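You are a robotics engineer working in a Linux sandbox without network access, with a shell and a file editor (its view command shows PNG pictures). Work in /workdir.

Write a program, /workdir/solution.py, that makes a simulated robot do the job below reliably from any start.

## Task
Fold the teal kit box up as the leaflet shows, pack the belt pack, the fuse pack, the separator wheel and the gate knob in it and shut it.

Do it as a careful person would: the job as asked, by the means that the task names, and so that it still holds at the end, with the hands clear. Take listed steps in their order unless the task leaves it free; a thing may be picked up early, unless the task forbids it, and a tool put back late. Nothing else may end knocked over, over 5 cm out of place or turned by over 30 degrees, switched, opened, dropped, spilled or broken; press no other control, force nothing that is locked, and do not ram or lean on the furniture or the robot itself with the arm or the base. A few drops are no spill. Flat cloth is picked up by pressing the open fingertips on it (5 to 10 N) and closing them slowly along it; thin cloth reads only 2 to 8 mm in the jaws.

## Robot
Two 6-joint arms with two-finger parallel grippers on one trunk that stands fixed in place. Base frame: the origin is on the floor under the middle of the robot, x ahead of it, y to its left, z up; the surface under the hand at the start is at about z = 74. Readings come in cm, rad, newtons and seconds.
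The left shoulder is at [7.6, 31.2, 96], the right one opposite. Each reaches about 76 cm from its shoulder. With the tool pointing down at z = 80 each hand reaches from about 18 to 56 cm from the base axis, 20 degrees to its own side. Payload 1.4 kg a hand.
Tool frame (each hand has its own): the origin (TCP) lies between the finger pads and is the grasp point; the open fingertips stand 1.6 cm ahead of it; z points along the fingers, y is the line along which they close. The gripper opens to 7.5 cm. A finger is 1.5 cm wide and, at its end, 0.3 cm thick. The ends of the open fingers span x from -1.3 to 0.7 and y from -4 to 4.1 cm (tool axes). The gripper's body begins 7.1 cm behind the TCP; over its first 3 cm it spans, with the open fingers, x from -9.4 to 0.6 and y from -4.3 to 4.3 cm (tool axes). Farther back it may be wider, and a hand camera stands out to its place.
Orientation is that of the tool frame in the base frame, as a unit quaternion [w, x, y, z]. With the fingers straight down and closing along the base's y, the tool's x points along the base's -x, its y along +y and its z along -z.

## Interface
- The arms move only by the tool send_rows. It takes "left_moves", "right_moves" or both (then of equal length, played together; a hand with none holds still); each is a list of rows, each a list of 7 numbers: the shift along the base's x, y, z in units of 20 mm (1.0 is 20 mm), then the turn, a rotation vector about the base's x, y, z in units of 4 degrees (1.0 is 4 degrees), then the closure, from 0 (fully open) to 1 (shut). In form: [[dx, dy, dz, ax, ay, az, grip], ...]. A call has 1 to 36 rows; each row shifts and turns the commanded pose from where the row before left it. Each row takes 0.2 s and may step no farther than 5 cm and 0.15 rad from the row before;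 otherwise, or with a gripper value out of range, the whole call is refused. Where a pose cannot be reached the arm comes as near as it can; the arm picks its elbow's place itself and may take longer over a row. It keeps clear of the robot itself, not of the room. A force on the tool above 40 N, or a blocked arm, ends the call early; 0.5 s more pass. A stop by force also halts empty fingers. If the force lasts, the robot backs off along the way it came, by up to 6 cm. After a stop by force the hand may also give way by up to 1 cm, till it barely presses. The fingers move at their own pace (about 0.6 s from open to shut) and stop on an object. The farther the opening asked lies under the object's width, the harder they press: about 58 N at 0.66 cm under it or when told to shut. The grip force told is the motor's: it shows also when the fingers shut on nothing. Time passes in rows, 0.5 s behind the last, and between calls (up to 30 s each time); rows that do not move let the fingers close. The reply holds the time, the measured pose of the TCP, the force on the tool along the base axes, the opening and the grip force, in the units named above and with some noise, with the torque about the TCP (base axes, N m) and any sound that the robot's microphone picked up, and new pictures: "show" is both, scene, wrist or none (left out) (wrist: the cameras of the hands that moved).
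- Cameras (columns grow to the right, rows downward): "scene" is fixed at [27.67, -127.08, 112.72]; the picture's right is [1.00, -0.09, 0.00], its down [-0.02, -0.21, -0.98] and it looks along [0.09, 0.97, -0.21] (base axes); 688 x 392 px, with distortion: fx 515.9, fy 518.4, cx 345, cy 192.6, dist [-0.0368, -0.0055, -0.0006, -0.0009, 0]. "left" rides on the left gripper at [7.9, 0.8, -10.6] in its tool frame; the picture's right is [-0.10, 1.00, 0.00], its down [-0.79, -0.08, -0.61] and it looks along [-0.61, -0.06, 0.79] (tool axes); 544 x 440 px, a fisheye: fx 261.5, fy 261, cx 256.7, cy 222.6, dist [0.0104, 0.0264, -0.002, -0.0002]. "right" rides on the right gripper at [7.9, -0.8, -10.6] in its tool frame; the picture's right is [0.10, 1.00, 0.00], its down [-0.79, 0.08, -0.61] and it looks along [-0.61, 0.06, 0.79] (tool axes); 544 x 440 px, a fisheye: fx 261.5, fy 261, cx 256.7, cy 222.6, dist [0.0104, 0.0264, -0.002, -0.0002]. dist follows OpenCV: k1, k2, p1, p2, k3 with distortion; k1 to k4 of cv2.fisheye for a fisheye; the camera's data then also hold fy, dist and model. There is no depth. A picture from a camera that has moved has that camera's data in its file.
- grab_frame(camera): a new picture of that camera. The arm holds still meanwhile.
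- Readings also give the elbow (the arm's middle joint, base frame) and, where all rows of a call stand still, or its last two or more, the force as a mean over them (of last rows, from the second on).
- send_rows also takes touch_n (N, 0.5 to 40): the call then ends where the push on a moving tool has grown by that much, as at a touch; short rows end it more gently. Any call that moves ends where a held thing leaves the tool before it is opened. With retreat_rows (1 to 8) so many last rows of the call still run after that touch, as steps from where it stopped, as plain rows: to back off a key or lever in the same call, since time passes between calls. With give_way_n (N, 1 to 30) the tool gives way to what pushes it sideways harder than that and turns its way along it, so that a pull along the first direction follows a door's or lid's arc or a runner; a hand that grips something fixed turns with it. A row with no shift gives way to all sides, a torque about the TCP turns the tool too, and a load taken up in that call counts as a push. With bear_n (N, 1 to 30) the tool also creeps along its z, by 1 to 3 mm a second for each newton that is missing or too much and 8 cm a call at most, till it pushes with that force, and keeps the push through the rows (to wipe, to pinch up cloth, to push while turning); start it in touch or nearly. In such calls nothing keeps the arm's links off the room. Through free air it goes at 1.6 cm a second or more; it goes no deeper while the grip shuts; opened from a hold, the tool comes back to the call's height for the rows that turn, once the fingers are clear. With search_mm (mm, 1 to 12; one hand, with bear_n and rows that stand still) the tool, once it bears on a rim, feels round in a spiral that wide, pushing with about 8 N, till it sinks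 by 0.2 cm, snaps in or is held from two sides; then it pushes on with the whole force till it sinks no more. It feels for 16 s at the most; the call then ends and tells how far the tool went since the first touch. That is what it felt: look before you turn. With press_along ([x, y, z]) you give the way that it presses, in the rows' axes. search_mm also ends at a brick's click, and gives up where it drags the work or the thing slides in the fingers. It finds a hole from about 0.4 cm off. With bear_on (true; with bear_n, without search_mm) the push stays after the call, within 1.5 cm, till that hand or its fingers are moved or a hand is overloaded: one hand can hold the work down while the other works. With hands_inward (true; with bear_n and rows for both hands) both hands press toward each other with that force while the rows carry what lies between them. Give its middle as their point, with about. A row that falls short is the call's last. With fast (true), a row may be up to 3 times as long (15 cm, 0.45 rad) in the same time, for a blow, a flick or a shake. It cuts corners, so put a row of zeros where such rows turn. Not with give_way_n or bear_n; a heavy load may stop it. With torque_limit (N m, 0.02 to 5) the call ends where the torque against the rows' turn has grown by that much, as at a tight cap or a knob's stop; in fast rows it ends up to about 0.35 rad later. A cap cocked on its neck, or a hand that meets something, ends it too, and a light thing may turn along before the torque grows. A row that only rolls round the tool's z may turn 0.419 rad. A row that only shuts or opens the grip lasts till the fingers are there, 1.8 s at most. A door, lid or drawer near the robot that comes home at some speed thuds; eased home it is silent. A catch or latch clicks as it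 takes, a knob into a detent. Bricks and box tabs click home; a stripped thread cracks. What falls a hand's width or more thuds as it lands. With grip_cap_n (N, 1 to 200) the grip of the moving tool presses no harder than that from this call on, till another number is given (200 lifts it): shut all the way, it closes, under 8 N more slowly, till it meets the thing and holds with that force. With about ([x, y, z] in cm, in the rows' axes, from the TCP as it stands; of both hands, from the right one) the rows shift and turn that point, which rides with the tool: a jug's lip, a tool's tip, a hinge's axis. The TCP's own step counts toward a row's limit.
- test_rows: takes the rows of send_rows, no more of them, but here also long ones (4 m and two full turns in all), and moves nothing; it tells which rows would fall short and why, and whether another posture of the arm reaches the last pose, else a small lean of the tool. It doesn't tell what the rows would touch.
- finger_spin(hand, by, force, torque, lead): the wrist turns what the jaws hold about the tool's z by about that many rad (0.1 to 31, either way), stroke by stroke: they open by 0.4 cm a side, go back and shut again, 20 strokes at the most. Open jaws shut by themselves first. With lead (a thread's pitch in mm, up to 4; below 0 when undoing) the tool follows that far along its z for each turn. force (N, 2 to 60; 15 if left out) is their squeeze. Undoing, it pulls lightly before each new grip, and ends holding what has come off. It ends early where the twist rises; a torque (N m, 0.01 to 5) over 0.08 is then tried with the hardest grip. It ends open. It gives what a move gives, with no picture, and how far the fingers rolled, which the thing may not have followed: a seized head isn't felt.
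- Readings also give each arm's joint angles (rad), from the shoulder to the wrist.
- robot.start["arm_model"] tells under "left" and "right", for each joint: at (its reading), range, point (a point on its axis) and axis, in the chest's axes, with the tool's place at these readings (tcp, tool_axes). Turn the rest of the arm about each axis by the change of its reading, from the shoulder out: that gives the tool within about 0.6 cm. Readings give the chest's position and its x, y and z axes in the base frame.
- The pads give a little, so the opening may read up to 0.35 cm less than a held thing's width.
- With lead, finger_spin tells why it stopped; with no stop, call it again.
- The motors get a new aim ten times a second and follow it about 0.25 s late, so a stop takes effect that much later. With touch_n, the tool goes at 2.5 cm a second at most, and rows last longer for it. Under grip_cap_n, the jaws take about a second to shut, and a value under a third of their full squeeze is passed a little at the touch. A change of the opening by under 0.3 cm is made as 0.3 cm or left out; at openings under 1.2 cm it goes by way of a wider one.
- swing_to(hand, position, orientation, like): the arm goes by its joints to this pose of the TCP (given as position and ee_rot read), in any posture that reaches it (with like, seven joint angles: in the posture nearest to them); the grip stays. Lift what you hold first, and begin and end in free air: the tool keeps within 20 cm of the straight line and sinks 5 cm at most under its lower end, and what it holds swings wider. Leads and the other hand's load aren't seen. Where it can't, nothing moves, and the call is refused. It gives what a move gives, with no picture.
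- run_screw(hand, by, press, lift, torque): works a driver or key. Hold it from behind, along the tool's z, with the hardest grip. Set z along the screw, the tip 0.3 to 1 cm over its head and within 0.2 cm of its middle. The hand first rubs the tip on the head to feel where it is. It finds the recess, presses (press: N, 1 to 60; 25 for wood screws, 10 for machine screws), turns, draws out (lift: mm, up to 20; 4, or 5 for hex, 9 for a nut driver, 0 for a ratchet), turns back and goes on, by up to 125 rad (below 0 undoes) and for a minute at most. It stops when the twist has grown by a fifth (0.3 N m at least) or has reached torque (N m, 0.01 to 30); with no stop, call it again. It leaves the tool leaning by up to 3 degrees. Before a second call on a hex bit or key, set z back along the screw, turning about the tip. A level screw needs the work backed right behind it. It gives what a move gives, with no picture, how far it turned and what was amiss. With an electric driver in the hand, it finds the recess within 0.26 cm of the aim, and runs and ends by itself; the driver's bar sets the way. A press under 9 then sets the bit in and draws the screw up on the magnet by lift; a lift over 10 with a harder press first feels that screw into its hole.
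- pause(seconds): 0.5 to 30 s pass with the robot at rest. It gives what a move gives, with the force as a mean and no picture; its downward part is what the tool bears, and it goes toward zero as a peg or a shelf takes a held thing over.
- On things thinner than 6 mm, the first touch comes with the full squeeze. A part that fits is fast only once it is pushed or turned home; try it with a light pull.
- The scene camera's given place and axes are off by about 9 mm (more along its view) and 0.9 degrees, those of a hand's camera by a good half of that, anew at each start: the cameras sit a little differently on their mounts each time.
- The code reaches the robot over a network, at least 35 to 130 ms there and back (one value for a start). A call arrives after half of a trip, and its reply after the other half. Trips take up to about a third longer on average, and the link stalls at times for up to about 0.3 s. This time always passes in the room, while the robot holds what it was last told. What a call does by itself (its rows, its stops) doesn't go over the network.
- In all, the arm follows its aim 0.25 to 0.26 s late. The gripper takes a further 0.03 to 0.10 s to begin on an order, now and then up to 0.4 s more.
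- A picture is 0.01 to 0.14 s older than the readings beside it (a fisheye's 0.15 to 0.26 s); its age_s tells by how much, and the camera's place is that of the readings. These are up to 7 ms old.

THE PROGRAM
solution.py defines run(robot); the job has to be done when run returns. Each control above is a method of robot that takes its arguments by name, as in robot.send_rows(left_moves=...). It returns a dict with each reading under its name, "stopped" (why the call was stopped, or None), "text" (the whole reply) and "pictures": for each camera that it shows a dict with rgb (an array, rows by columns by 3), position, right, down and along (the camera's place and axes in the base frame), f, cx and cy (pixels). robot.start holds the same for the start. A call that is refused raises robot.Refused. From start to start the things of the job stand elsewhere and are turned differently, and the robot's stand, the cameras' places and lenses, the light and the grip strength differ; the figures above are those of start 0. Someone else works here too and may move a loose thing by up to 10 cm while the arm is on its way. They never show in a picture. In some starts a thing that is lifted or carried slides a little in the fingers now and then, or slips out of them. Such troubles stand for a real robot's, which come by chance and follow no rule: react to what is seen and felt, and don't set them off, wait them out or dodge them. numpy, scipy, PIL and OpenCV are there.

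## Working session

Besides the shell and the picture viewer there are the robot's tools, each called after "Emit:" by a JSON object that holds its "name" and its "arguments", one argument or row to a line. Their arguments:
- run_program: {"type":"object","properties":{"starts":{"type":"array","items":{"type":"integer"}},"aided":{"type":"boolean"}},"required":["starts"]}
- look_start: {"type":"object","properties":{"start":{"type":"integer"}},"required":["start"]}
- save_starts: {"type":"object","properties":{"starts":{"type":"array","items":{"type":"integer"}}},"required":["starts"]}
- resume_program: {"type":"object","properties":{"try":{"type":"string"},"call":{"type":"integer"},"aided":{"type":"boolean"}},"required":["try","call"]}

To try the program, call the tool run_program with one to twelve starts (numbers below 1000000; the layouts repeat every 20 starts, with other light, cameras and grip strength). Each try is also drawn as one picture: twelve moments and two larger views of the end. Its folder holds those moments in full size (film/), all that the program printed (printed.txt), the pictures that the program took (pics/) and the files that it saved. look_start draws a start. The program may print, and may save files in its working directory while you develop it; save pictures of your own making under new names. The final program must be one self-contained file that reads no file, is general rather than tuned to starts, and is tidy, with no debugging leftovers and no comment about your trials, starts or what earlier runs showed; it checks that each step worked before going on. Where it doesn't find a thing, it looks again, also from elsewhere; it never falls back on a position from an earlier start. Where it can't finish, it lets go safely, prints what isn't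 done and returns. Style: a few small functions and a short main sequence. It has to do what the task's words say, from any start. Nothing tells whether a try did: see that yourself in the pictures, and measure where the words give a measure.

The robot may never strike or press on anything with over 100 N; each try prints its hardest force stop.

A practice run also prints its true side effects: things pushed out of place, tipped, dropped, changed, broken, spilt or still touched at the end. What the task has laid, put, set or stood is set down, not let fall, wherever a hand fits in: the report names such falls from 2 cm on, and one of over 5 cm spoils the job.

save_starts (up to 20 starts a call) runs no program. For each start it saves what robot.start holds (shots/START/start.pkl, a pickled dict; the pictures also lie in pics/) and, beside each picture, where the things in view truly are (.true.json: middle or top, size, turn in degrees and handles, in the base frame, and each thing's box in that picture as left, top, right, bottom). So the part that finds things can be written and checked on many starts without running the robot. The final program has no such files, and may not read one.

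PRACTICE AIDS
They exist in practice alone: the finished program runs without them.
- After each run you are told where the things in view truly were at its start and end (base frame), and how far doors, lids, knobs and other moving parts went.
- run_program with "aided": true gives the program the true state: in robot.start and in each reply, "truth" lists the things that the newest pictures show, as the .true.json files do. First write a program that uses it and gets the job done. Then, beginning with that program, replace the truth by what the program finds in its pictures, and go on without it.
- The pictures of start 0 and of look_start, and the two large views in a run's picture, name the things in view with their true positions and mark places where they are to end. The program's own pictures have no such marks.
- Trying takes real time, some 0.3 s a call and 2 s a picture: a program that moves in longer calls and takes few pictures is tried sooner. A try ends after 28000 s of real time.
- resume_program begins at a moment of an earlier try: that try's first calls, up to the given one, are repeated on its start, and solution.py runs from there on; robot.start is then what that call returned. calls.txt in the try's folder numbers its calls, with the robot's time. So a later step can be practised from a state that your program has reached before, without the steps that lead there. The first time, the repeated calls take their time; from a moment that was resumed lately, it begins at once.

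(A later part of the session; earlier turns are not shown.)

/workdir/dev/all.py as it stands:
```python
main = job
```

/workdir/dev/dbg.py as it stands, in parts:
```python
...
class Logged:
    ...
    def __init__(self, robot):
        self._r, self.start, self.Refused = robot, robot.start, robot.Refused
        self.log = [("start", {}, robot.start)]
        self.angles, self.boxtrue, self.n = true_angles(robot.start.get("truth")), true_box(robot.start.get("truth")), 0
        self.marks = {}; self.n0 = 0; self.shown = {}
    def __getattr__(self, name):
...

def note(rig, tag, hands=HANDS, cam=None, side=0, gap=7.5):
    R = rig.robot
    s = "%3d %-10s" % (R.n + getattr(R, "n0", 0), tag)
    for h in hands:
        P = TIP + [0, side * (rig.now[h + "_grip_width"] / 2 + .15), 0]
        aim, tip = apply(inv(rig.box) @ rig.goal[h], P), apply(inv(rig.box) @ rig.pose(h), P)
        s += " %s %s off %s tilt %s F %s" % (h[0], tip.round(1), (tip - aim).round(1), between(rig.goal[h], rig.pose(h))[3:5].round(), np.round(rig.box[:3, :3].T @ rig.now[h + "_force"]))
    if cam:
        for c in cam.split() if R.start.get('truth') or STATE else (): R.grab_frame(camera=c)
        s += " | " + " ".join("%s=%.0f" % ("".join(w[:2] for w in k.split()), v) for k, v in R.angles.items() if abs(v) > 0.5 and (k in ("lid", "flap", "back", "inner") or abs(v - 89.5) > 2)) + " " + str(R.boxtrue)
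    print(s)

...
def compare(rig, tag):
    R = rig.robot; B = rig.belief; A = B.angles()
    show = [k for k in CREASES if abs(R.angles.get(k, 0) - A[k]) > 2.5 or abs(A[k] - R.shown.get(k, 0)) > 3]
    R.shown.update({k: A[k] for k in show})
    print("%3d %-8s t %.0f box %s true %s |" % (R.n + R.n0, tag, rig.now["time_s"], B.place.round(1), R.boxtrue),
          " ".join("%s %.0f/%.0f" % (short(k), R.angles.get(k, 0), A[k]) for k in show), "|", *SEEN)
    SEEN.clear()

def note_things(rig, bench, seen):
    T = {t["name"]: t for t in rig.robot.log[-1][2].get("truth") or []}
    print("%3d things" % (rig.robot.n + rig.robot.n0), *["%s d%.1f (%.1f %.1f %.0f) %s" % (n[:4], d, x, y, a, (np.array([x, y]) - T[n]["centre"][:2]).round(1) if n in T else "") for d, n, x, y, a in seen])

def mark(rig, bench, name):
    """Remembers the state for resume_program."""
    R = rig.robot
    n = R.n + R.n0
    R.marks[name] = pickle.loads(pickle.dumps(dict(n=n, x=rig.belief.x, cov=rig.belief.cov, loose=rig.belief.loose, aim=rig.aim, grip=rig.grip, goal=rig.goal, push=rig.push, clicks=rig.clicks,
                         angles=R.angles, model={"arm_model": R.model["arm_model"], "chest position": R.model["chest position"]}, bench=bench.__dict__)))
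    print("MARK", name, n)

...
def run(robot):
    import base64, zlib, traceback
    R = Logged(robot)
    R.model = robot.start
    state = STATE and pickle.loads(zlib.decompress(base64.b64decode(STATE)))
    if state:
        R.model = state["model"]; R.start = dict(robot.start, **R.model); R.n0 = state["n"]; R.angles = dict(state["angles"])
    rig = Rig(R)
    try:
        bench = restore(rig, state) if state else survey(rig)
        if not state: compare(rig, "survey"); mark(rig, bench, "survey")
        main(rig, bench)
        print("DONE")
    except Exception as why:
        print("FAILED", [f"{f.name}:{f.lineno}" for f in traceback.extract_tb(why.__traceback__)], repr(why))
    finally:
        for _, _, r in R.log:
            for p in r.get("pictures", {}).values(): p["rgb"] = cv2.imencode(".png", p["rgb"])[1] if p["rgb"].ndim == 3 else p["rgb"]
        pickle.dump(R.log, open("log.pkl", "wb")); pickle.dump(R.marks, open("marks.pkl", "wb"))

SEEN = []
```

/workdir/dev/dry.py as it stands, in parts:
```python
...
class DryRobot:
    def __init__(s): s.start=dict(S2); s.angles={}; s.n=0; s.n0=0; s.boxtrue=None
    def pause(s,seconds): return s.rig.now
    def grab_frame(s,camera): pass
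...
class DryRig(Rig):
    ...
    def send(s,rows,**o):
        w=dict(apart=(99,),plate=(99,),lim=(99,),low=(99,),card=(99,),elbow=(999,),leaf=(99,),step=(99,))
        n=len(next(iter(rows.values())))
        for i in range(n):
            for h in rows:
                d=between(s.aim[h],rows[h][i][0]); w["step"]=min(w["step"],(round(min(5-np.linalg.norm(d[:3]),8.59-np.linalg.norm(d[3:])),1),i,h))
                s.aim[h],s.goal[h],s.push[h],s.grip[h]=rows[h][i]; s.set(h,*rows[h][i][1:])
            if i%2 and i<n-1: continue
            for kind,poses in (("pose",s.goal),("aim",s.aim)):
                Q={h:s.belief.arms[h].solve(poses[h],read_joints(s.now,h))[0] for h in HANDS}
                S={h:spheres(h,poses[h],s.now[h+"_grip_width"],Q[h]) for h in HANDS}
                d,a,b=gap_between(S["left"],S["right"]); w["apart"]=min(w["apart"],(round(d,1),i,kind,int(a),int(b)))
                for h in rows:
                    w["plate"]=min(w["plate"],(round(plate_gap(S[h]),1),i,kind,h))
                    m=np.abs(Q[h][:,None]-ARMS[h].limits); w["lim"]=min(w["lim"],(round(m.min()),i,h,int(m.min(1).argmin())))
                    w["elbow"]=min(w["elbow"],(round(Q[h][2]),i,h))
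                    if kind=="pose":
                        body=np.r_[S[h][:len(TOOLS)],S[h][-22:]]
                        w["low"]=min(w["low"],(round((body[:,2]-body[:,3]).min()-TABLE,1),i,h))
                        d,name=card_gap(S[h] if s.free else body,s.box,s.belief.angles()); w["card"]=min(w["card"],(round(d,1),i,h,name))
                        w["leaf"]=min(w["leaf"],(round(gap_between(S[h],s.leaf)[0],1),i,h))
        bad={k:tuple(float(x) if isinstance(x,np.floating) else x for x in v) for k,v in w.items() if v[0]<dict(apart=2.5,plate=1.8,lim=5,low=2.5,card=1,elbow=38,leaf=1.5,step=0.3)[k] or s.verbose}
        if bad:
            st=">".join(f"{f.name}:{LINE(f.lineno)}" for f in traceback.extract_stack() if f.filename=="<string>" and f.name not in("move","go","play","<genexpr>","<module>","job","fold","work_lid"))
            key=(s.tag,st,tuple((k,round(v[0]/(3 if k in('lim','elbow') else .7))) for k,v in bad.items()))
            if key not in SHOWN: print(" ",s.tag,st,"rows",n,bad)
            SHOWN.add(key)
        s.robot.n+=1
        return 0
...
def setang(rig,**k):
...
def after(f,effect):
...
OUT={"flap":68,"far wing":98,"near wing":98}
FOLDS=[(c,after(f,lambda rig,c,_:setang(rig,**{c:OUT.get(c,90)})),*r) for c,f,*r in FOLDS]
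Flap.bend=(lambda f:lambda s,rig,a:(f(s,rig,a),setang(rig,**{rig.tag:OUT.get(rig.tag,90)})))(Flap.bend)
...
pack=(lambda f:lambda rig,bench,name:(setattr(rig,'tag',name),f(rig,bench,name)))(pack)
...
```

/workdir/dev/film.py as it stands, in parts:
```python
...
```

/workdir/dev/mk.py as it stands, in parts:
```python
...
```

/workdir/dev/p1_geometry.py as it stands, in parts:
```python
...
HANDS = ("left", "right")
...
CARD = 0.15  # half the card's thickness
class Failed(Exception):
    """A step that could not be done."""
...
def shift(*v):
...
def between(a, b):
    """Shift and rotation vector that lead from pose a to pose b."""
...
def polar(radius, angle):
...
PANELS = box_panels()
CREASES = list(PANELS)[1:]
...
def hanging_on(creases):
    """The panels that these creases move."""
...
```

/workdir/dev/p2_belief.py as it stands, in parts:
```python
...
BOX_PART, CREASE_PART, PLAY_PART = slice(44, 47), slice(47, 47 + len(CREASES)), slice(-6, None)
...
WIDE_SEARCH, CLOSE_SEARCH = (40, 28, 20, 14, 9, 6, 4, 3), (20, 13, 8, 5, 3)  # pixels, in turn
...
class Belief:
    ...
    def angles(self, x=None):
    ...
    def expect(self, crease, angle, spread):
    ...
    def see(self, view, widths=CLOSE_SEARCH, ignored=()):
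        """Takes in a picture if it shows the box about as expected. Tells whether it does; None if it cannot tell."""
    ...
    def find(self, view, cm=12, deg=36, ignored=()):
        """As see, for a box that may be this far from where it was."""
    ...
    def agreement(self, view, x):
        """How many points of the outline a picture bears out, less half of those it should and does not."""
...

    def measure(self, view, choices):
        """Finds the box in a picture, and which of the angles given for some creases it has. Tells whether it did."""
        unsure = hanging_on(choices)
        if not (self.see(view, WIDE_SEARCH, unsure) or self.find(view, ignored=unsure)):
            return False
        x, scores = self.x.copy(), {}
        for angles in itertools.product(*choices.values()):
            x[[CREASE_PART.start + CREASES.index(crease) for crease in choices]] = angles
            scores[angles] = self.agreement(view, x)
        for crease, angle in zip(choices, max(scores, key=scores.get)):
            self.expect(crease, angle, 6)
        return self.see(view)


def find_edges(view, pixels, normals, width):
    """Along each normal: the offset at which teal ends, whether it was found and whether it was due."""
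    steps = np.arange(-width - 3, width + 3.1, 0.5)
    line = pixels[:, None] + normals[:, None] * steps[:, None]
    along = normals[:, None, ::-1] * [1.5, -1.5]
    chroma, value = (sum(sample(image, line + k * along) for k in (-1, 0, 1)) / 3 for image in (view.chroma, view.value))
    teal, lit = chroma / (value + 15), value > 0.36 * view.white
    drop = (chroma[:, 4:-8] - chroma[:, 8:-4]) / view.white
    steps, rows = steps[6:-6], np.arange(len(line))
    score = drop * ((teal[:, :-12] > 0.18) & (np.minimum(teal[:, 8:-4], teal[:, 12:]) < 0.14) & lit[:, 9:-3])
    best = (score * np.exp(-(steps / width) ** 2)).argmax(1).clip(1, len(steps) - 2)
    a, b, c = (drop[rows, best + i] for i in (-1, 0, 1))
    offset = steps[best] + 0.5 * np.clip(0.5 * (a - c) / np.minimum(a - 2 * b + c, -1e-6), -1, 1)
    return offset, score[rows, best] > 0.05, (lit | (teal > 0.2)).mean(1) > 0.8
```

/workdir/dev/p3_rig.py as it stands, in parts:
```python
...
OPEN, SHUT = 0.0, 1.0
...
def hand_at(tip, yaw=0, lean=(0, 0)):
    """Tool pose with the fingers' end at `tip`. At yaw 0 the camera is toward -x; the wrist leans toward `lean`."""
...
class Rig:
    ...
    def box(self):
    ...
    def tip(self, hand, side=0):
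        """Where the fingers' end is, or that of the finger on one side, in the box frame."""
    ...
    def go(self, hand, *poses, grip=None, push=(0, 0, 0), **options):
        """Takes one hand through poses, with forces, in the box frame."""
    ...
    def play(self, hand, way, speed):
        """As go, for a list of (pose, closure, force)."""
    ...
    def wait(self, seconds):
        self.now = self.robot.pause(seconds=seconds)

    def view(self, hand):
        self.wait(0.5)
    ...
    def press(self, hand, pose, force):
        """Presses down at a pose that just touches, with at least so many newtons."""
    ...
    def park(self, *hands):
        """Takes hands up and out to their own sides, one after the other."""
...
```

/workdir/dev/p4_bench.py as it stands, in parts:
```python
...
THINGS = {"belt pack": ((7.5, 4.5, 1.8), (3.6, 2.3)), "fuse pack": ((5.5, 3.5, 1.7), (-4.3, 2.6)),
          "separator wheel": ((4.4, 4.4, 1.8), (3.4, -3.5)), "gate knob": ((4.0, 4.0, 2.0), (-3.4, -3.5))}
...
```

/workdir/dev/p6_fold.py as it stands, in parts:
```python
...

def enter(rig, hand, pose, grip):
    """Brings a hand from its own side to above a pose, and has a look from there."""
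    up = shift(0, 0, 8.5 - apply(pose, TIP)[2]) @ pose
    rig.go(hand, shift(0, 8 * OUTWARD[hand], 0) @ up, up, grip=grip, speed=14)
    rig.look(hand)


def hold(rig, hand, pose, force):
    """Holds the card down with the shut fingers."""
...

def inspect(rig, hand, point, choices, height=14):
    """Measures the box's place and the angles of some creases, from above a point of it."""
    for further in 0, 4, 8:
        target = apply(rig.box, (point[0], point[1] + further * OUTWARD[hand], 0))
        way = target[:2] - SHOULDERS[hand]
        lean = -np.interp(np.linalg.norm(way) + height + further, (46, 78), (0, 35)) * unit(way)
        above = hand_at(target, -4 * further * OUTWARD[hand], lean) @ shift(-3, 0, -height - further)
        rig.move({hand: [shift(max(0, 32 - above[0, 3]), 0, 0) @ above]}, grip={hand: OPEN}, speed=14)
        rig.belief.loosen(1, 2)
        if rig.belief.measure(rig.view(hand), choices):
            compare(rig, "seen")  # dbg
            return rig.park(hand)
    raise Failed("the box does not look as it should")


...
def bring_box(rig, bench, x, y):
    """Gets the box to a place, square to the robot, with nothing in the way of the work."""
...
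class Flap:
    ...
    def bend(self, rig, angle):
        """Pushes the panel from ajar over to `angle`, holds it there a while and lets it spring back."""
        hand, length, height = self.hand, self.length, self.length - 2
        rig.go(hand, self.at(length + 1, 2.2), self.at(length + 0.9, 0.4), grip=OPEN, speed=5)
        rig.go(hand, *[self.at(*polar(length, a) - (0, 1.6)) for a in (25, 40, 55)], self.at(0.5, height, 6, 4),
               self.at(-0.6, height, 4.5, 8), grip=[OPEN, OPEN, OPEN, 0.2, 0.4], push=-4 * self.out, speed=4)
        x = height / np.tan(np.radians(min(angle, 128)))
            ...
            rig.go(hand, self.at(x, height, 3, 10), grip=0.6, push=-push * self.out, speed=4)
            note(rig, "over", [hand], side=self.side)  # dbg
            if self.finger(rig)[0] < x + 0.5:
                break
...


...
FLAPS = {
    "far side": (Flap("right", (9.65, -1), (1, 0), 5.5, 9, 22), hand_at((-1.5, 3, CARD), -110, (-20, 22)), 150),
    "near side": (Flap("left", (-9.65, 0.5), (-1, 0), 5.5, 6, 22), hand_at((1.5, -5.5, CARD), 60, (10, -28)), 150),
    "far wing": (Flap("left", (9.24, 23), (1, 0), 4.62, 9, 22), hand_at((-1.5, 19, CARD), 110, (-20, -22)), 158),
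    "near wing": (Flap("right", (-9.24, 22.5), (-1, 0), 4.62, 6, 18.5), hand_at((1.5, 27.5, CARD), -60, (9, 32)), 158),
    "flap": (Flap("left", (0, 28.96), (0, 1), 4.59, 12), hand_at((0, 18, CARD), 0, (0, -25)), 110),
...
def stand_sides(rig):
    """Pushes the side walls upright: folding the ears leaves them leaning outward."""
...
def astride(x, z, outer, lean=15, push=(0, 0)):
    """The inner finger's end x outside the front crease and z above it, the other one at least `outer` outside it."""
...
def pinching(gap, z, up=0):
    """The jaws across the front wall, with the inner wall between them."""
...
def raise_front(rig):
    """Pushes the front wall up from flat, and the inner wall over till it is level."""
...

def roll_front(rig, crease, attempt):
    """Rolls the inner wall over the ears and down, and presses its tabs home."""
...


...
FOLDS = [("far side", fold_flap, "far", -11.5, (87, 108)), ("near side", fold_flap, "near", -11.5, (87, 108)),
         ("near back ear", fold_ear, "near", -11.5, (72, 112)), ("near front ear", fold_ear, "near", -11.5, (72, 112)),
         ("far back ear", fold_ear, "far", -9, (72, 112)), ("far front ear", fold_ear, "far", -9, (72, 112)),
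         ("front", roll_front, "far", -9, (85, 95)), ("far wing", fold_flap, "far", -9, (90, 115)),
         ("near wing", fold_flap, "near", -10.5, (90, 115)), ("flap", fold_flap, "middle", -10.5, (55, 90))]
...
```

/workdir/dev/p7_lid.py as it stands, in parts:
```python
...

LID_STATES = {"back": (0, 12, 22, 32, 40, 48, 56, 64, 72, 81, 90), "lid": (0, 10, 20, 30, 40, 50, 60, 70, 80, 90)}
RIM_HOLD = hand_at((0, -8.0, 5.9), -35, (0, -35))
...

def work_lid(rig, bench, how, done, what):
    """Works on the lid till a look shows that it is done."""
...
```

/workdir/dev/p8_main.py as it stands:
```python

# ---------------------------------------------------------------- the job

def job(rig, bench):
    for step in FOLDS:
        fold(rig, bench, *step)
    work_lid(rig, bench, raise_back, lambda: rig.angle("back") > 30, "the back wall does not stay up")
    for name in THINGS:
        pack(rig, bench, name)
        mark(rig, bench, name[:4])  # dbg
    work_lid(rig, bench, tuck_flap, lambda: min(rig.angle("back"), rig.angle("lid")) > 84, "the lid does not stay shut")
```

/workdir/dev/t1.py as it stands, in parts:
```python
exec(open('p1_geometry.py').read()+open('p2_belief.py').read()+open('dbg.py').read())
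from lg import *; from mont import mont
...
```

```bash
cd /workdir/dev; grep -l "seat\|5\.8" e2[4-9].py e3[0-2].py; cat e29.py | head -40; for n in 041 042 043; do cut -c1-200 ../runs/${n}_start7/printed.txt; done; N0=32 python3 film.py 56 332 362 left,right
```

```text
e28.py
e29.py
e31.py
def main(rig):
    for u in -5, 5:
        pose = hand_at((u, -8.4, 5.8), 90, (0, 0))
        rig.go("right", shift(0, -4, 3) @ pose, shift(0, 0, 2) @ pose, grip=SHUT)
        rig.go("right", shift(0, 0, 0.5) @ pose, speed=3)
        for push in 4, 9, 15, 22:
            rig.go("right", shift(0, 0, -0.2) @ pose, push=-push * Z, speed=2)
            note(rig, "press", ["right"], cam="right")
        rig.go("right", shift(0, 0, 3) @ pose, speed=3)
        note(rig, "free", ["right"], cam="right")
    park(rig, "right"); sync(rig); mark(rig, "locked")
281 push       r [-0.6 -7.5  1.6] off [ 0.2 -0.2 -0.2] tilt [-0. -1.] F [-1. -1.  5.] | fr=90 ri=73 nefrea=90 in=108 fabaea=89 newi=1 nesi=88 fafrea=90 fasi=88 nebaea=87 ([37.4, -9.0, 74.2], 2.0, 0)
15 0.86 36.9
283 push       r [-0.6 -7.6  1.5] off [ 0.2 -0.2  0.1] tilt [-1. -1.] F [-1. -2. 17.] | fr=90 ri=73 nefrea=90 in=108 fabaea=89 newi=1 nesi=88 fafrea=90 fasi=88 nebaea=87 ([37.4, -9.0, 74.1], 2.0, 0)
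15 0.86 37.2
285 push       r [-0.7 -7.6  1.4] off [ 0.1 -0.2  0.2] tilt [-1. -1.] F [-1. -1. 27.] | fr=90 ri=73 nefrea=90 in=108 fabaea=89 newi=1 nesi=88 fafrea=90 fasi=88 nebaea=87 ([37.4, -9.0, 74.1], 2.0, 0)
25 0.86 36.8
287 push       r [-0.9 -7.7  1.1] off [-0.1 -0.4  0.1] tilt [-1.  0.] F [-1. -1. 29.] | fr=90 ri=73 nefrea=90 in=107 fabaea=89 newi=1 nesi=88 fafrea=90 fasi=88 nebaea=87 ([37.4, -9.0, 74.1], 2.0, 0)
35 0.86 36.3
MARK pushed 288
289 free       r [-0.6 -6.4  7.3] off [ 0.2 -0.1 -0.2] tilt [-0. -0.] F [ 0. -0. -3.] | fr=90 ri=75 nefrea=90 in=104 fabaea=89 newi=1 nesi=88 fafrea=90 fasi=88 nebaea=87 ([37.4, -9.0, 74.1], 2.0, 0)
MARK locked 295
298 press      r [-0.9 -7.5  5.6] off [0.1 0.1 0. ] tilt [ 0. -0.] F [1. 1. 1.] | fr=90 ri=76 nefrea=90 in=103 fabaea=89 newi=1 nesi=88 fafrea=90 fasi=88 nebaea=87 ([37.4, -9.0, 74.1], 2.0, 0)
300 press      r [-0.7 -7.5  5.3] off [ 0.3  0.1 -0.3] tilt [ 0. -1.] F [-2. -0.  2.] | fr=90 ri=76 nefrea=90 in=103 fabaea=89 newi=1 nesi=88 fafrea=90 fasi=88 nebaea=87 ([37.4, -9.0, 74.1], 2.0, 0)
302 press      r [-0.4 -7.5  5.1] off [ 0.6  0.1 -0.5] tilt [ 0. -1.] F [-1. -0.  2.] | fr=90 ri=76 nefrea=90 in=103 fabaea=89 newi=1 nesi=88 fafrea=90 fasi=88 nebaea=87 ([37.4, -9.0, 74.1], 2.0, 0)
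304 press      r [ 0.1 -7.6  4.7] off [ 1.1  0.  -0.9] tilt [ 0. -2.] F [-0. -0.  1.] | fr=90 ri=76 nefrea=90 in=103 fabaea=89 newi=1 nesi=88 fafrea=90 fasi=88 nebaea=87 ([37.4, -9.0, 74.1], 2.0, 0)
306 free       r [-0.9 -7.8  8.5] off [ 0.1 -0.2 -0.3] tilt [-0. -0.] F [ 1. -1. -3.] | fr=90 ri=76 nefrea=90 in=103 fabaea=89 newi=1 nesi=88 fafrea=90 fasi=88 nebaea=87 ([37.4, -9.0, 74.1], 2.0, 0)
MARK locked 311
   ! 314 ['heard: click, click']
314 press      r [-5.2 -8.3  5.8] off [-0.2  0.1  0.2] tilt [0. 1.] F [-0.  1. 12.] | fr=90 ri=81 nefrea=90 in=98 fabaea=89 newi=1 nesi=89 fafrea=90 fasi=89 nebaea=87 ([37.4, -9.0, 74.2], 2.0, 0)
316 press      r [-5.2 -8.3  5.8] off [-0.2  0.1  0.2] tilt [0. 1.] F [-2.  1. 16.] | fr=90 ri=82 nefrea=90 in=98 fabaea=89 newi=1 nesi=89 fafrea=90 fasi=89 nebaea=87 ([37.4, -9.0, 74.2], 2.0, 0)
318 press      r [-5.2 -8.3  5.7] off [-0.2  0.1  0.1] tilt [0. 1.] F [-3. -0. 21.] | fr=90 ri=86 nefrea=90 in=93 fabaea=89 newi=1 nesi=89 fafrea=90 fasi=89 nebaea=87 ([37.4, -9.0, 74.2], 2.0, 0)
320 press      r [-5.3 -8.2  5.6] off [-0.3  0.2 -0. ] tilt [0. 1.] F [-1. -1. 27.] | fr=90 ri=90 nefrea=90 in=90 fabaea=89 newi=1 nesi=89 fafrea=90 fasi=89 nebaea=87 ([37.4, -9.0, 74.2], 2.0, 0)
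322 free       r [-5.1 -8.3  8.6] off [-0.1  0.1 -0.2] tilt [0. 0.] F [ 0.  0. -3.] | fr=90 ri=90 nefrea=90 in=90 fabaea=89 newi=1 nesi=89 fafrea=90 fasi=89 nebaea=87 ([37.4, -9.0, 74.1], 2.0, 0)
326 press      r [ 4.8 -8.3  5.7] off [-0.2  0.1  0.1] tilt [0. 1.] F [3. 1. 9.] | fr=90 ri=90 nefrea=90 in=90 fabaea=89 newi=1 nesi=89 fafrea=90 fasi=89 nebaea=87 ([37.4, -9.0, 74.1], 2.0, 0)
328 press      r [ 4.8 -8.4  5.6] off [-0.2  0.   0. ] tilt [0. 1.] F [-5. -1. 12.] | fr=90 ri=90 nefrea=90 in=90 fabaea=89 newi=1 nesi=89 fafrea=90 fasi=89 nebaea=87 ([37.4, -9.0, 74.2], 2.0, 0)
330 press      r [ 4.7 -8.4  5.6] off [-0.3  0.  -0. ] tilt [0. 1.] F [ 2.  1. 22.] | fr=90 ri=90 nefrea=90 in=90 fabaea=89 newi=1 nesi=89 fafrea=90 fasi=89 nebaea=87 ([37.4, -9.0, 74.2], 2.0, 0)
332 press      r [ 4.6 -8.3  5.4] off [-0.4  0.1 -0.2] tilt [0. 1.] F [ 1. -1. 25.] | fr=90 ri=90 nefrea=90 in=90 fabaea=89 newi=1 nesi=89 fafrea=90 fasi=89 nebaea=87 ([37.4, -9.0, 74.2], 2.0, 0)
334 free       r [ 5.  -8.3  8.6] off [-0.   0.1 -0.2] tilt [1. 0.] F [ 3.  1. -2.] | fr=90 ri=90 nefrea=90 in=90 fabaea=89 newi=1 nesi=89 fafrea=90 fasi=89 nebaea=87 ([37.4, -8.9, 74.1], 2.0, 0)
MARK locked 339
['334 left', '339 left', '346 right', '350 right', '356 right']
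```

View /tmp/a.png

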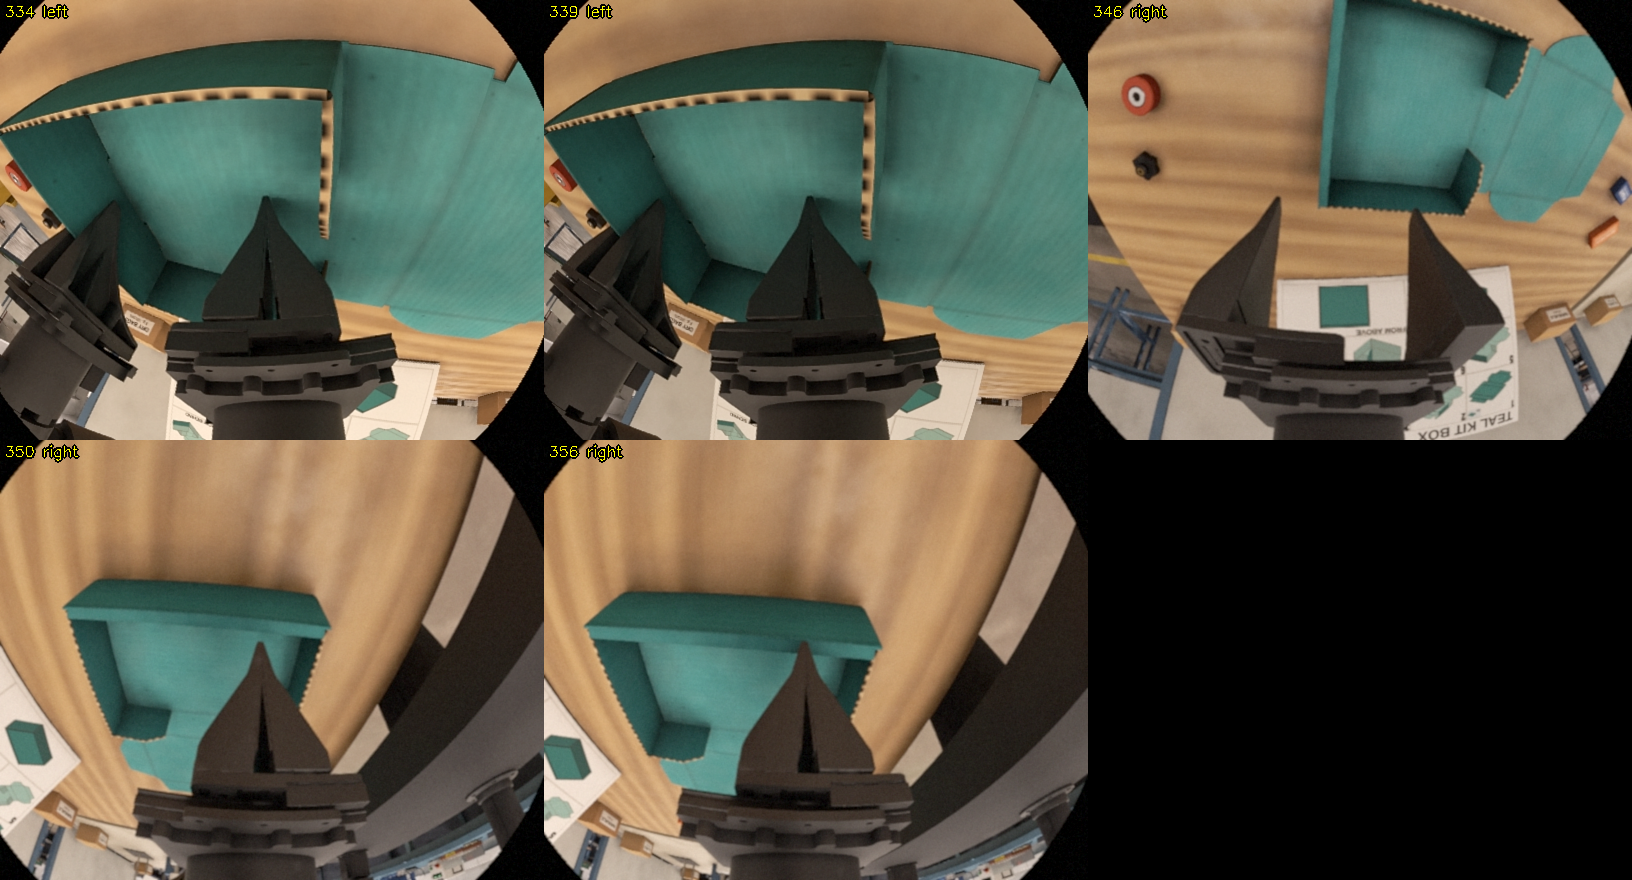

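```bash
cd /workdir/dev; sed 's/, 74\.[0-9]\], /] /; s/tilt \[[^]]*\] //' ../runs/056_start7/printed.txt | grep -v "^MARK" | awk '$1+0>420 && $1+0<=648 || $1=="!"' | sed 's/| fr=.*(\[/| ([/; s/ fr [0-9]*\/[0-9]* ri [0-9-]*\/[0-9-]* in [0-9]*\/[0-9]*//' | cut -c1-185; N0=32 BOX=1 ./tr.py 56 381 392 left;  N0=32 python3 film.py 56 370 420 left
```

```text
   ! 331 ['stopped in row 3 (right hand): the held thing left the tool; the commanded pose is now the measured one']
436 dragged  t 792 box [ 39.5 -10.3   1.5] true ([39.3, -10.3] 2.0, 0) | nefrea 89/84 fafrea 89/84 | 221/213 232/308 226/228 249/298
450 down       r [-15.7  22.   -0.2] off [-0.6 -0.5  0.1] F [-2. -5. 11.]
451 edge       r [-13.4  22.    0.4] off [ 0.4 -0.5 -0.5] F [-10.  -3.  -4.]
452 lifted     r [-11.7  21.7   3.4] off [ 0.2 -0.8 -0.2] F [-10.  -3.   1.]
456 over       r [-8.8 22.8  2.7] off [-1.6  0.3  0.1] F [-6. -2.  4.]
457 over       r [-8.  22.8  2.7] off [-0.8  0.3  0.1] F [-6. -1.  2.]
458 over       r [-7.3 22.8  2.8] off [-0.1  0.3  0.2] F [-9. -5.  2.]
460 bent       r [-6.1 22.8  1.2] off [0.4 0.3 0. ] F [-2. -2.  5.] | ([40.3, -10.3] 3.0, 0)
467 seen     t 854 box [ 40.6 -10.2   2.8] true ([40.3, -10.2] 3.0, 0) | newi 94/95 nefrea 89/84 fafrea 89/84 | 230/179 108/106 360/338 460/435
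480 down       l [-0.3 35.1 -0.2] off [-0.3  0.3  0.1] F [-4. -0. 13.]
481 edge       l [-0.3 33.2  0.4] off [-0.3 -0.3 -0.5] F [-0.  9. -4.]
482 lifted     l [-0.3 31.8  3.3] off [-0.3  0.1 -0.2] F [-0. 11.  3.]
486 over       l [-0.4 28.7  2.5] off [-0.4  0.7 -0.1] F [1. 2. 4.]
487 over       l [-0.4 28.5  2.4] off [-0.4  0.5 -0.1] F [-5.  5.  0.]
488 bent       l [-0.4 28.4  2.4] off [-0.4  0.4 -0.1] F [-3.  5. -0.] | ([40.3, -10.2] 3.0, 0)
495 seen     t 912 box [ 40.6 -10.6   2.4] true ([40.3, -10.6] 2.0, 0) | fl 58/57 nefrea 89/84 fafrea 89/85 | 234/271 196/212 275/252 313/303
512 dragged  t 935 box [38.4 -5.3  1. ] true ([38.2, -5.6] 1.0, 0) | nefrea 89/84 fafrea 89/86 | 192/178 236/234 170/167 268/275
526 pinched 0.26 l [-0.3 30.5  1.8] off [-0.3  0.2  0. ] F [-0.  0.  4.]
534 pushed     l [-0.6  5.6 12.4] off [-0.6 -0.1  0.2] F [-6.  4.  0.] | ba=82 li=34 fr=45 ri=57 fawi=103 in=66 fabaea=87 newi=94 fl=58 ([38.3, -5.9] 0.0, 0)
542 seen     t 1008 box [39.  -5.5  0.4] true ([38.3, -5.9] 0.0, 0) | ba 82/33 li 16/19 fl 58/53 nesi 91/85 newi 94/89 nefrea 89/82 nebaea 88/96 fasi 90/97 fafrea 89/85 | 213/208 238/26
546 things fuse d0.7 (41.2 35.8 68) [0.1 0.2] belt d0.6 (51.4 40.4 135) [0.2 0.2]
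549 grasp 4.35 l [12.2 46.5 -0.1] off [-0.5  0.  -0. ] F [-5. -1.  0.]
556 set 4.35   l [2.4 2.7 0.3] off [-0.5  0.4  0.1] F [-4.  5.  5.]
561 things belt d0.5 (42.2 -3.2 180) [ 0.8 -0.1]
566 things fuse d0.6 (41.4 36.2 69) [0.3 0.6]
569 grasp 3.42 l [ 3.  41.   0.2] off [-0.4  0.2  0.1] F [3. 0. 4.]
576 set 3.42   l [-5.4  3.1  0.4] off [-0.4  0.5  0.2] F [1. 0. 8.]
581 things belt d1.1 (42.4 -3.0 180) [0.9 0.1] fuse d1.0 (34.0 -3.0 180) [0.9 0. ]
586 things gate d1.6 (45.9 -39.8 180) [0.3 0. ] sepa d0.6 (37.1 -37.4 180) [0.6 0.2]
589 grasp 4.26 r [ -2.3 -31.5   0.1] off [-0.2  0.2  0.2] F [-1. -1.  1.]
595 set 4.26   r [ 3.1 -4.   0.3] off [-0.3  0.2  0.1] F [-5. -3.  5.]
600 things fuse d1.2 (32.9 -2.2 180) [-0.2  0.8] belt d0.8 (41.6 -2.2 180) [0.1 0.8]
605 things sepa d1.6 (41.9 -11.4 180) [ 0.5 -1.5]
609 things gate d0.6 (45.9 -39.8 180) [0.3 0. ]
612 grasp 3.87 r [  6.9 -34.    0.2] off [-0.   0.3  0.1] F [-0.  1.  1.]
618 set 3.87   r [-3.8 -4.1  0.3] off [-0.4  0.1  0.1] F [-1. -0.  5.]
623 things belt d1.0 (42.0 -2.2 180) [0.5 0.8] fuse d0.8 (33.1 -2.2 180) [0.  0.8]
628 things sepa d1.7 (42.0 -11.4 180) [ 0.6 -1.5] gate d1.6 (34.8 -10.1 72) [ 0.3 -0.4]
637 pushed     l [-0.6  3.  10.9] off [-0.6  0.   0.2] F [-5.  5.  1.] | ba=90 li=43 fr=43 ri=56 fawi=102 in=67 fabaea=87 newi=94 fl=58 ([38.3, -6.1] 0.0, 0)
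640 down       l [-0.6  1.8  8.9] off [-0.6  0.1  0.1] F [-4.  3.  3.] | ba=90 li=61 fr=41 ri=55 fawi=102 in=65 newi=94 fl=58 ([38.3, -6.3] 1.0, 0)
643 touch      r [-0.5 -3.7 11.4] off [-0.5  0.   0.3] F [-1. -1.  2.] | ba=90 li=64 fr=41 ri=55 fawi=102 in=65 newi=94 fl=59 ([38.3, -6.3] 1.0, 0)
647 corner     l [-0.5 10.  -0.2] off [-0.5  0.4  0.1] F [ 3.  1. 17.] r [-0.4 -6.  11.1] off [-0.4 -0.   0.2] tilt [0. 1.] F [-0. -1.  2.] | ba=90 li=64 fr=41 ri=55 fawi=102 in=65 newi
381 send_ t685 l n15 [ 9.5 23.4  1. ] F[14 -2 -2] w7.49 
382 send_ t687 l n6 [ 7.8 23.4  4.1] F[12  0  4] w7.49 
383 send_ t689 l n8 [10.6 23.3  2.5] F[-7  1  1] w7.49 
384 send_ t690 l n3 [10.5 23.3  1. ] F[-1  0  2] w7.49 
385 send_ t693 l n11 [ 6.9 23.4  3.1] F[0 1 2] w4.48 
386 send_ t694 l n3 [ 6.8 23.3  2.9] F[2 1 6] w3.01 
387 send_ t695 l n2 [ 6.  23.3  2.7] F[1 2 1] w3.04 
388 send_ t696 l n1 [ 4.9 23.4  3. ] F[4 0 2] w3.04 
389 send_ t698 l n7 [ 4.  23.7  1. ] F[-5  1  2] w2.98 
390 pause t706 l n0 [ 4.  23.7  1. ] F[-3  0  1] w2.98 
391 grab_frame {'camera': 'left'}
392 send_ t710 l n13 [ 8.4 23.1  5.8] F[ 2 -1 -2] w4.99 
['372 left', '391 left', '397 left', '401 left', '413 left', '419 left']
```

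View /tmp/a.png

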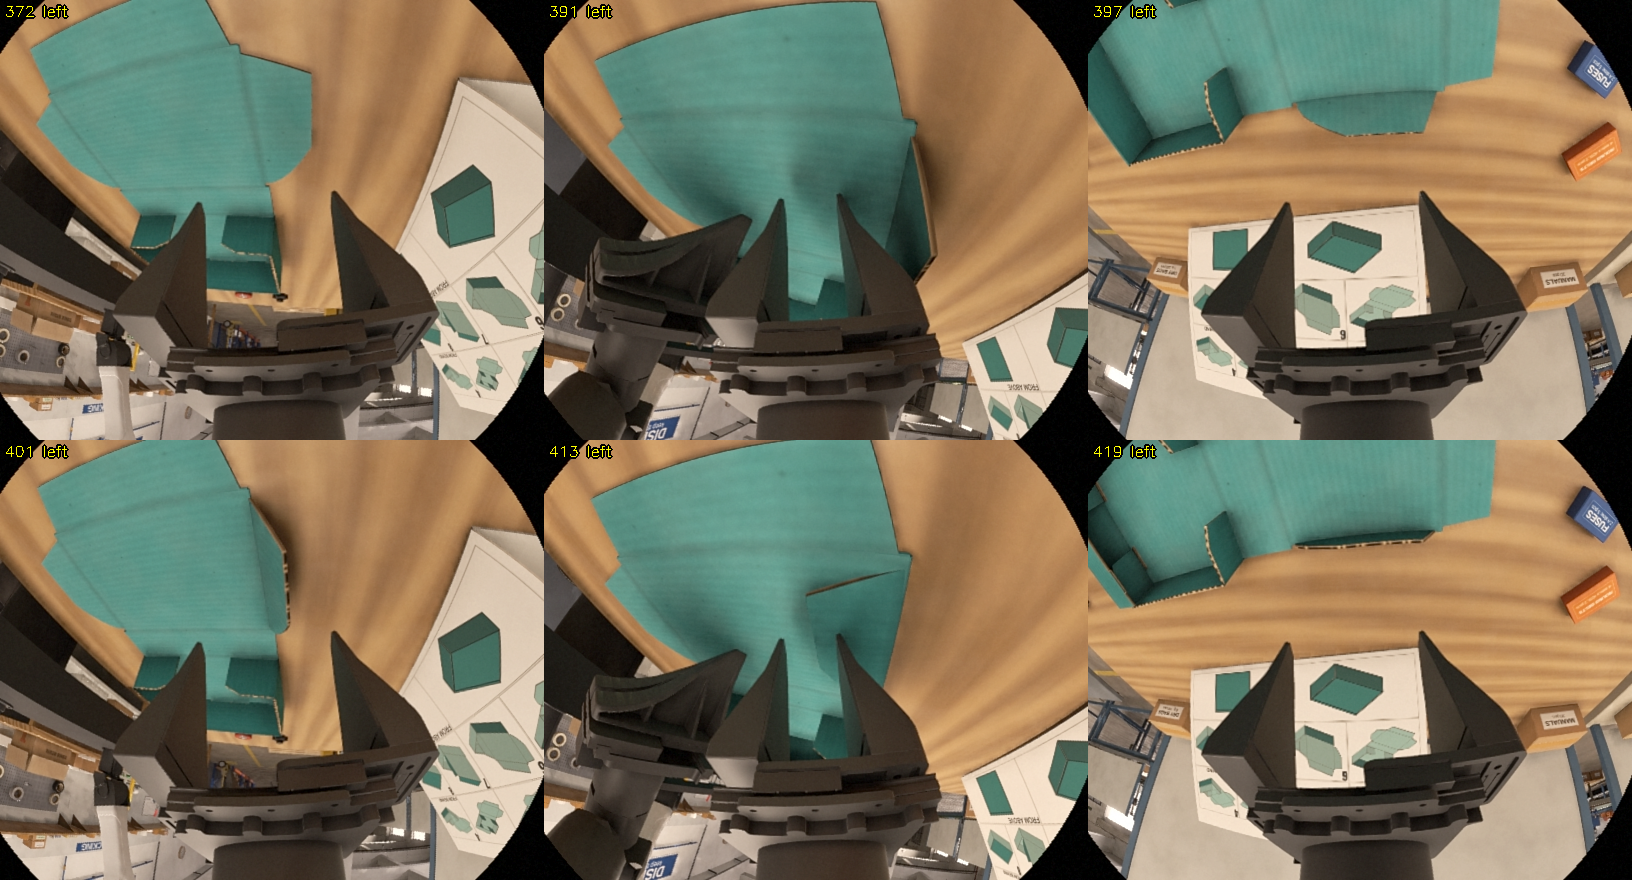

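```bash
cd /workdir/dev; python3 - <<'E'
s=open('p2_belief.py').read()
old=s[s.index("    def measure("):s.index("def find_edges")]
new='''    def measure(self, view, creases, choices):
        """Finds the box in a picture, and which of the choices of angles some creases have. Tells whether it did."""
        unsure = hanging_on(creases)
        if not (self.see(view, WIDE_SEARCH, unsure) or self.find(view, ignored=unsure)):
            return False
        states = np.tile(self.x, (len(choices), 1))
        states[:, [CREASE_PART.start + CREASES.index(crease) for crease in creases]] = choices
        for crease, angle in zip(creases, choices[np.argmax([self.agreement(view, x) for x in states])]):
            self.expect(crease, angle, 6)
        return self.see(view)


'''
s=s.replace(old,new)
open('p2_belief.py','w').write(s)

s=open('p3_rig.py').read()
s=s.replace('''        self.now = self.robot.pause(seconds=seconds)
''','''        self.now = self.robot.pause(seconds=seconds)
        self.clicks += self.now["text"].count("click")
''')
open('p3_rig.py','w').write(s)

s=open('p6_fold.py').read()
s=s.replace("def inspect(rig, hand, point, choices, height=14):","def inspect(rig, hand, point, creases, choices, height=14):")
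s=s.replace("rig.belief.measure(rig.view(hand), choices)","rig.belief.measure(rig.view(hand), creases, choices)")
s=s.replace('note(rig, "over", [hand], side=self.side)  # dbg','note(rig, "over", [hand], side=self.side, cam=hand)  # dbg')
s=s.replace('''def enter(rig''','''def repeat(rig, done, work, check, failure):
    """Works at a step, and again for as long as the check shows that it is not done."""
    for attempt in range(5):
        if done():
            return
        try:
            work(attempt)
        except Amiss as why:
            print(f"Again: {why}.")
            rig.park(*HANDS)
        check()
        mark(rig, None, failure.split(" does")[0].split(" do ")[0][4:].replace(" ", "_") + "_" * attempt)  # dbg
    if not done():
        raise Failed(failure)


def enter(rig''',1)
old=s[s.index("def roll_front("):]
new='''def roll_front(rig):
    """Rolls the inner wall over the ears and down, and pinches it into place."""
    hold(rig, "left", hand_at((-1, 3.5, CARD), 0, (-12, 20)), 22)
    if rig.angle("front") < 35:
        stand_sides(rig)
        raise_front(rig)
    else:
        rig.play("right", [astride(-1, 14, 8), astride(-2.8, 6.6, 8), astride(-4.2, 6, 2)], 6)
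    note(rig, "over", ["right"], side=1, cam="left")  # dbg
    rig.play("right", [astride(*polar(3.4, a) + (-0.68, 5.49) - polar(0.3, a + 90), outer, lean, (0, -4))
                       for a, outer, lean in ((195, 1.5, 15), (210, 1.1, 11), (225, 0.7, 7.5))]
             + [pinching(3.3, 2), pinching(3.2, 1.3)], 2)
    note(rig, "low", ["right"], side=1, cam="left")  # dbg
    for gap, z in (2.6, 1.3), (2.2, 1.5), (1.8, 1.8), (1.4, 2.0), (0.9, 2.1), (0.5, 2.1):
        rig.play("right", [pinching(gap, z, 2)] * 2, 1)
    note(rig, f"pinch {rig.now['right_grip_width']}", ["right"], side=1, cam="left")  # dbg
    for z, push in (1.8, 8), (1.4, 12), (1.2, 15), (1.0, 20):
        rig.go("right", pinching(0.9, z)[0], grip=SHUT, push=-push * Z, speed=1, grip_cap_n=35)
    note(rig, f"pushed {rig.now['right_grip_width']}", ["right"], side=1, cam="left")  # dbg
    rig.go("right", pinching(0.9, 1.2)[0], speed=5, grip_cap_n=200)
    rig.go("right", *[pinching(1, z)[0] for z in (1.2, 1.2, 1.2, 8)], grip=0.6, speed=5)
    rig.park("right", "left")


def seat_tabs(rig):
    """Presses on the inner edge of the front wall's top, here and there, till the tabs click home."""
    enter(rig, "right", hand_at((-5, -7.7, 0), 90), SHUT)
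    for v in -7.75, -8.15, -7.4:
        for u in -5, 5:
            pose = hand_at((u, v, 5.8), 90)
            rig.go("right", shift(0, 0, 2.5) @ pose, shift(0, 0, 0.5) @ pose, speed=5)
            rig.press("right", pose, 30)
            note(rig, f"seat {rig.clicks}", ["right"], cam="right")  # dbg
            rig.go("right", pose, shift(0, 0, 2.5) @ pose, speed=4)
        if rig.clicks:
            break
    rig.park("right")


FRONT = ("front", "rim", "inner")
FRONT_STATES = [(90, 90, 90)] + [(front, *rest) for front in (0, 10, 25, 40, 52, 64)
                                 for rest in ((0, 0), (14, 5), (30, 20), (45, 35), (52, 60))]


def lock_front(rig, bench):
    """Folds the double front wall and locks it."""
    def check():
        inspect(rig, "right", (0, -6), FRONT, FRONT_STATES)

    def work(_):
        if rig.angle("front") < 80:
            bring_box(rig, bench, bench.far, -9)
            rig.clicks = 0
            roll_front(rig)
            check()
            mark(rig, None, "rolled")  # dbg
        if rig.angle("front") > 80:
            seat_tabs(rig)

    repeat(rig, lambda: rig.angle("front") > 80 and rig.clicks, work, check, "the front wall does not lock")
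    for crease in *FRONT, "near front ear", "far front ear":
        rig.belief.expect(crease, 90, 0.5)


def fold(rig, bench, crease, place, wanted):
    """Folds a crease, with the box at a place that suits it, so that it stays between two angles."""
    middle = np.mean(PANELS[crease][3], 0).clip((-9.5, -6), (9.5, 28))

    def work(attempt):
        bring_box(rig, bench, *place)
        (fold_flap if crease in FLAPS else fold_ear)(rig, crease, attempt)

    def check():
        inspect(rig, "left" if middle[1] > 3 else "right", middle, [crease], np.c_[-30 * ("ear" in crease):125:6])

    repeat(rig, lambda: wanted[0] < rig.angle(crease) < wanted[1], work, check, f"the {crease} does not stay folded")
'''
s=s.replace(old,new)
open('p6_fold.py','w').write(s)

s=open('p7_lid.py').read()
s=s.replace('''LID_STATES = {"back": (0, 12, 22, 32, 40, 48, 56, 64, 72, 81, 90), "lid": (0, 10, 20, 30, 40, 50, 60, 70, 80, 90)}''',
'''LID_STATES = list(itertools.product((0, 12, 22, 32, 40, 48, 56, 64, 72, 81, 90), range(0, 91, 10)))''')
old=s[s.index("def work_lid("):]
new='''def work_lid(rig, bench, how, done, failure):
    def work(_):
        if rig.angle("back") < 12:
            bring_box(rig, bench, 38, -4)
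        how(rig)

    repeat(rig, done, work, lambda: inspect(rig, "right", (2, -8), ("back", "lid"), LID_STATES, 22), failure)
'''
s=s.replace(old,new)
open('p7_lid.py','w').write(s)

open('p8_main.py','w').write('''

# ---------------------------------------------------------------- the job

def fold_up(rig, bench):
    """The leaflet's steps up to the standing back wall. The box is slid to where the hands reach each crease."""
    fold(rig, bench, "far side", (bench.far, -11.5), (87, 108))
    fold(rig, bench, "near side", (bench.near, -11.5), (87, 108))
    for half, place in ("near", (bench.near, -11.5)), ("far", (bench.far, -9)):
        for end in "back", "front":
            fold(rig, bench, f"{half} {end} ear", place, (72, 112))
    lock_front(rig, bench)
    fold(rig, bench, "far wing", (bench.far, -9), (90, 115))
    fold(rig, bench, "near wing", (bench.near, -10.5), (90, 115))
    fold(rig, bench, "flap", (39.5, -10.5), (55, 90))
    work_lid(rig, bench, raise_back, lambda: rig.angle("back") > 30, "the back wall does not stay up")


def job(rig, bench):
    fold_up(rig, bench)
    for name in THINGS:
        pack(rig, bench, name)
        mark(rig, bench, name[:4])  # dbg
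    work_lid(rig, bench, tuck_flap, lambda: min(rig.angle("back"), rig.angle("lid")) > 84, "the lid does not stay shut")
''')
s=open('dbg.py').read()
s=s.replace("    R = rig.robot\n    n = R.n + R.n0\n","    R = rig.robot; bench = R.bench = bench or R.bench\n    n = R.n + R.n0\n")
s=s.replace("        main(rig, bench)\n","        R.bench = bench\n        main(rig, bench)\n")
s=s.replace('''for k, v in R.angles.items() if abs(v) > 0.5 and (k in ("lid", "flap", "back", "inner") or abs(v - 89.5) > 2)) + " " + str(R.boxtrue)''','''for k, v in R.angles.items() if abs(v - R.told.get(k, 0)) > 2.5) + " " + str(R.boxtrue and (R.boxtrue[0][:2], *R.boxtrue[1:]))
        R.told.update({k: v for k, v in R.angles.items() if abs(v - R.told.get(k, 0)) > 2.5})''')
s=s.replace("self.shown = {}","self.shown = {}; self.told = {}")
s=s.replace('''s += " %s %s off %s tilt %s F %s" % (h[0], tip.round(1), (tip - aim).round(1), between(rig.goal[h], rig.pose(h))[3:5].round(), np.round(rig.box[:3, :3].T @ rig.now[h + "_force"]))''','''s += " %s %s off %s F %s" % (h[0], vec(tip), vec(tip - aim), vec(rig.box[:3, :3].T @ rig.now[h + "_force"], 0))''')
s=s.replace("def note(rig","def vec(v, n=1): return '(' + ' '.join('%g' % (round(float(x), n) + 0) for x in v) + ')'\n\ndef note(rig",1)
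s=s.replace('''B.place.round(1), R.boxtrue)''','''vec(B.place), R.boxtrue and vec([*R.boxtrue[0][:2], R.boxtrue[1]]))''')
s=s.replace('''str(R.boxtrue and (R.boxtrue[0][:2], *R.boxtrue[1:]))''','''str(R.boxtrue and vec([*R.boxtrue[0][:2], R.boxtrue[1], R.boxtrue[2] or 0]))''')
s=s.replace('''(np.array([x, y]) - T[n]["centre"][:2]).round(1) if''','''vec(np.array([x, y]) - T[n]["centre"][:2]) if''')
s=s.replace('''"|", *SEEN)''','''"|", *SEEN[-3:])''')
s=s.replace('''    print("MARK", name, n)''','''    print("@", name, n)''')
open('dbg.py','w').write(s)
s=open('dry.py').read()
s=s.replace('''FOLDS=[(c,after(f,lambda rig,c,_:setang(rig,**{c:OUT.get(c,90)})),*r) for c,f,*r in FOLDS]''','''fold_flap,fold_ear=(after(f,lambda rig,c,_:setang(rig,**{c:OUT.get(c,90)})) for f in (fold_flap,fold_ear))
roll_front=after(roll_front,lambda rig:None); seat_tabs=after(seat_tabs,lambda rig:setattr(rig,'clicks',2))''')
s=s.replace('"job","fold","work_lid")','"job","fold","work_lid","repeat","work","fold_up","lock_front")')
s=s.replace("def pause(s,seconds): return s.rig.now","def pause(s,seconds): return dict(s.rig.now,text='')")
open('dry.py','w').write(s)
E
./dry.py 7 | grep -v "slid\|'card'"; grep MARK ../runs/056_start7/printed.txt | tr '\n' ' '; ./mk.py all.py 56 far_front_ear
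```

```text
start 7
  near wing fold_flap:181>park:162 rows 17 {'apart': (2.2, 0, 'aim', 90, 82)}
  calls 382
MARK far_side 133 MARK near_side 179 MARK near_side_ 201 MARK near_back_ear 218 MARK near_front_ear 236 MARK far_back_ear 273 MARK far_front_ear 291 MARK front 369 MARK far_wing 398 MARK far_wing_ 420 MARK near_wing 468 MARK flap 496 MARK raise_back 543 MARK belt 563 MARK fuse 583 MARK sepa 606 MARK gate 629 MARK tuck_flap 673 MARK tuck_flap_ 687 MARK tuck_flap__ 699 MARK tuck_flap___ 712 MARK tuck_flap____ 724 resume 056_start7 291
```

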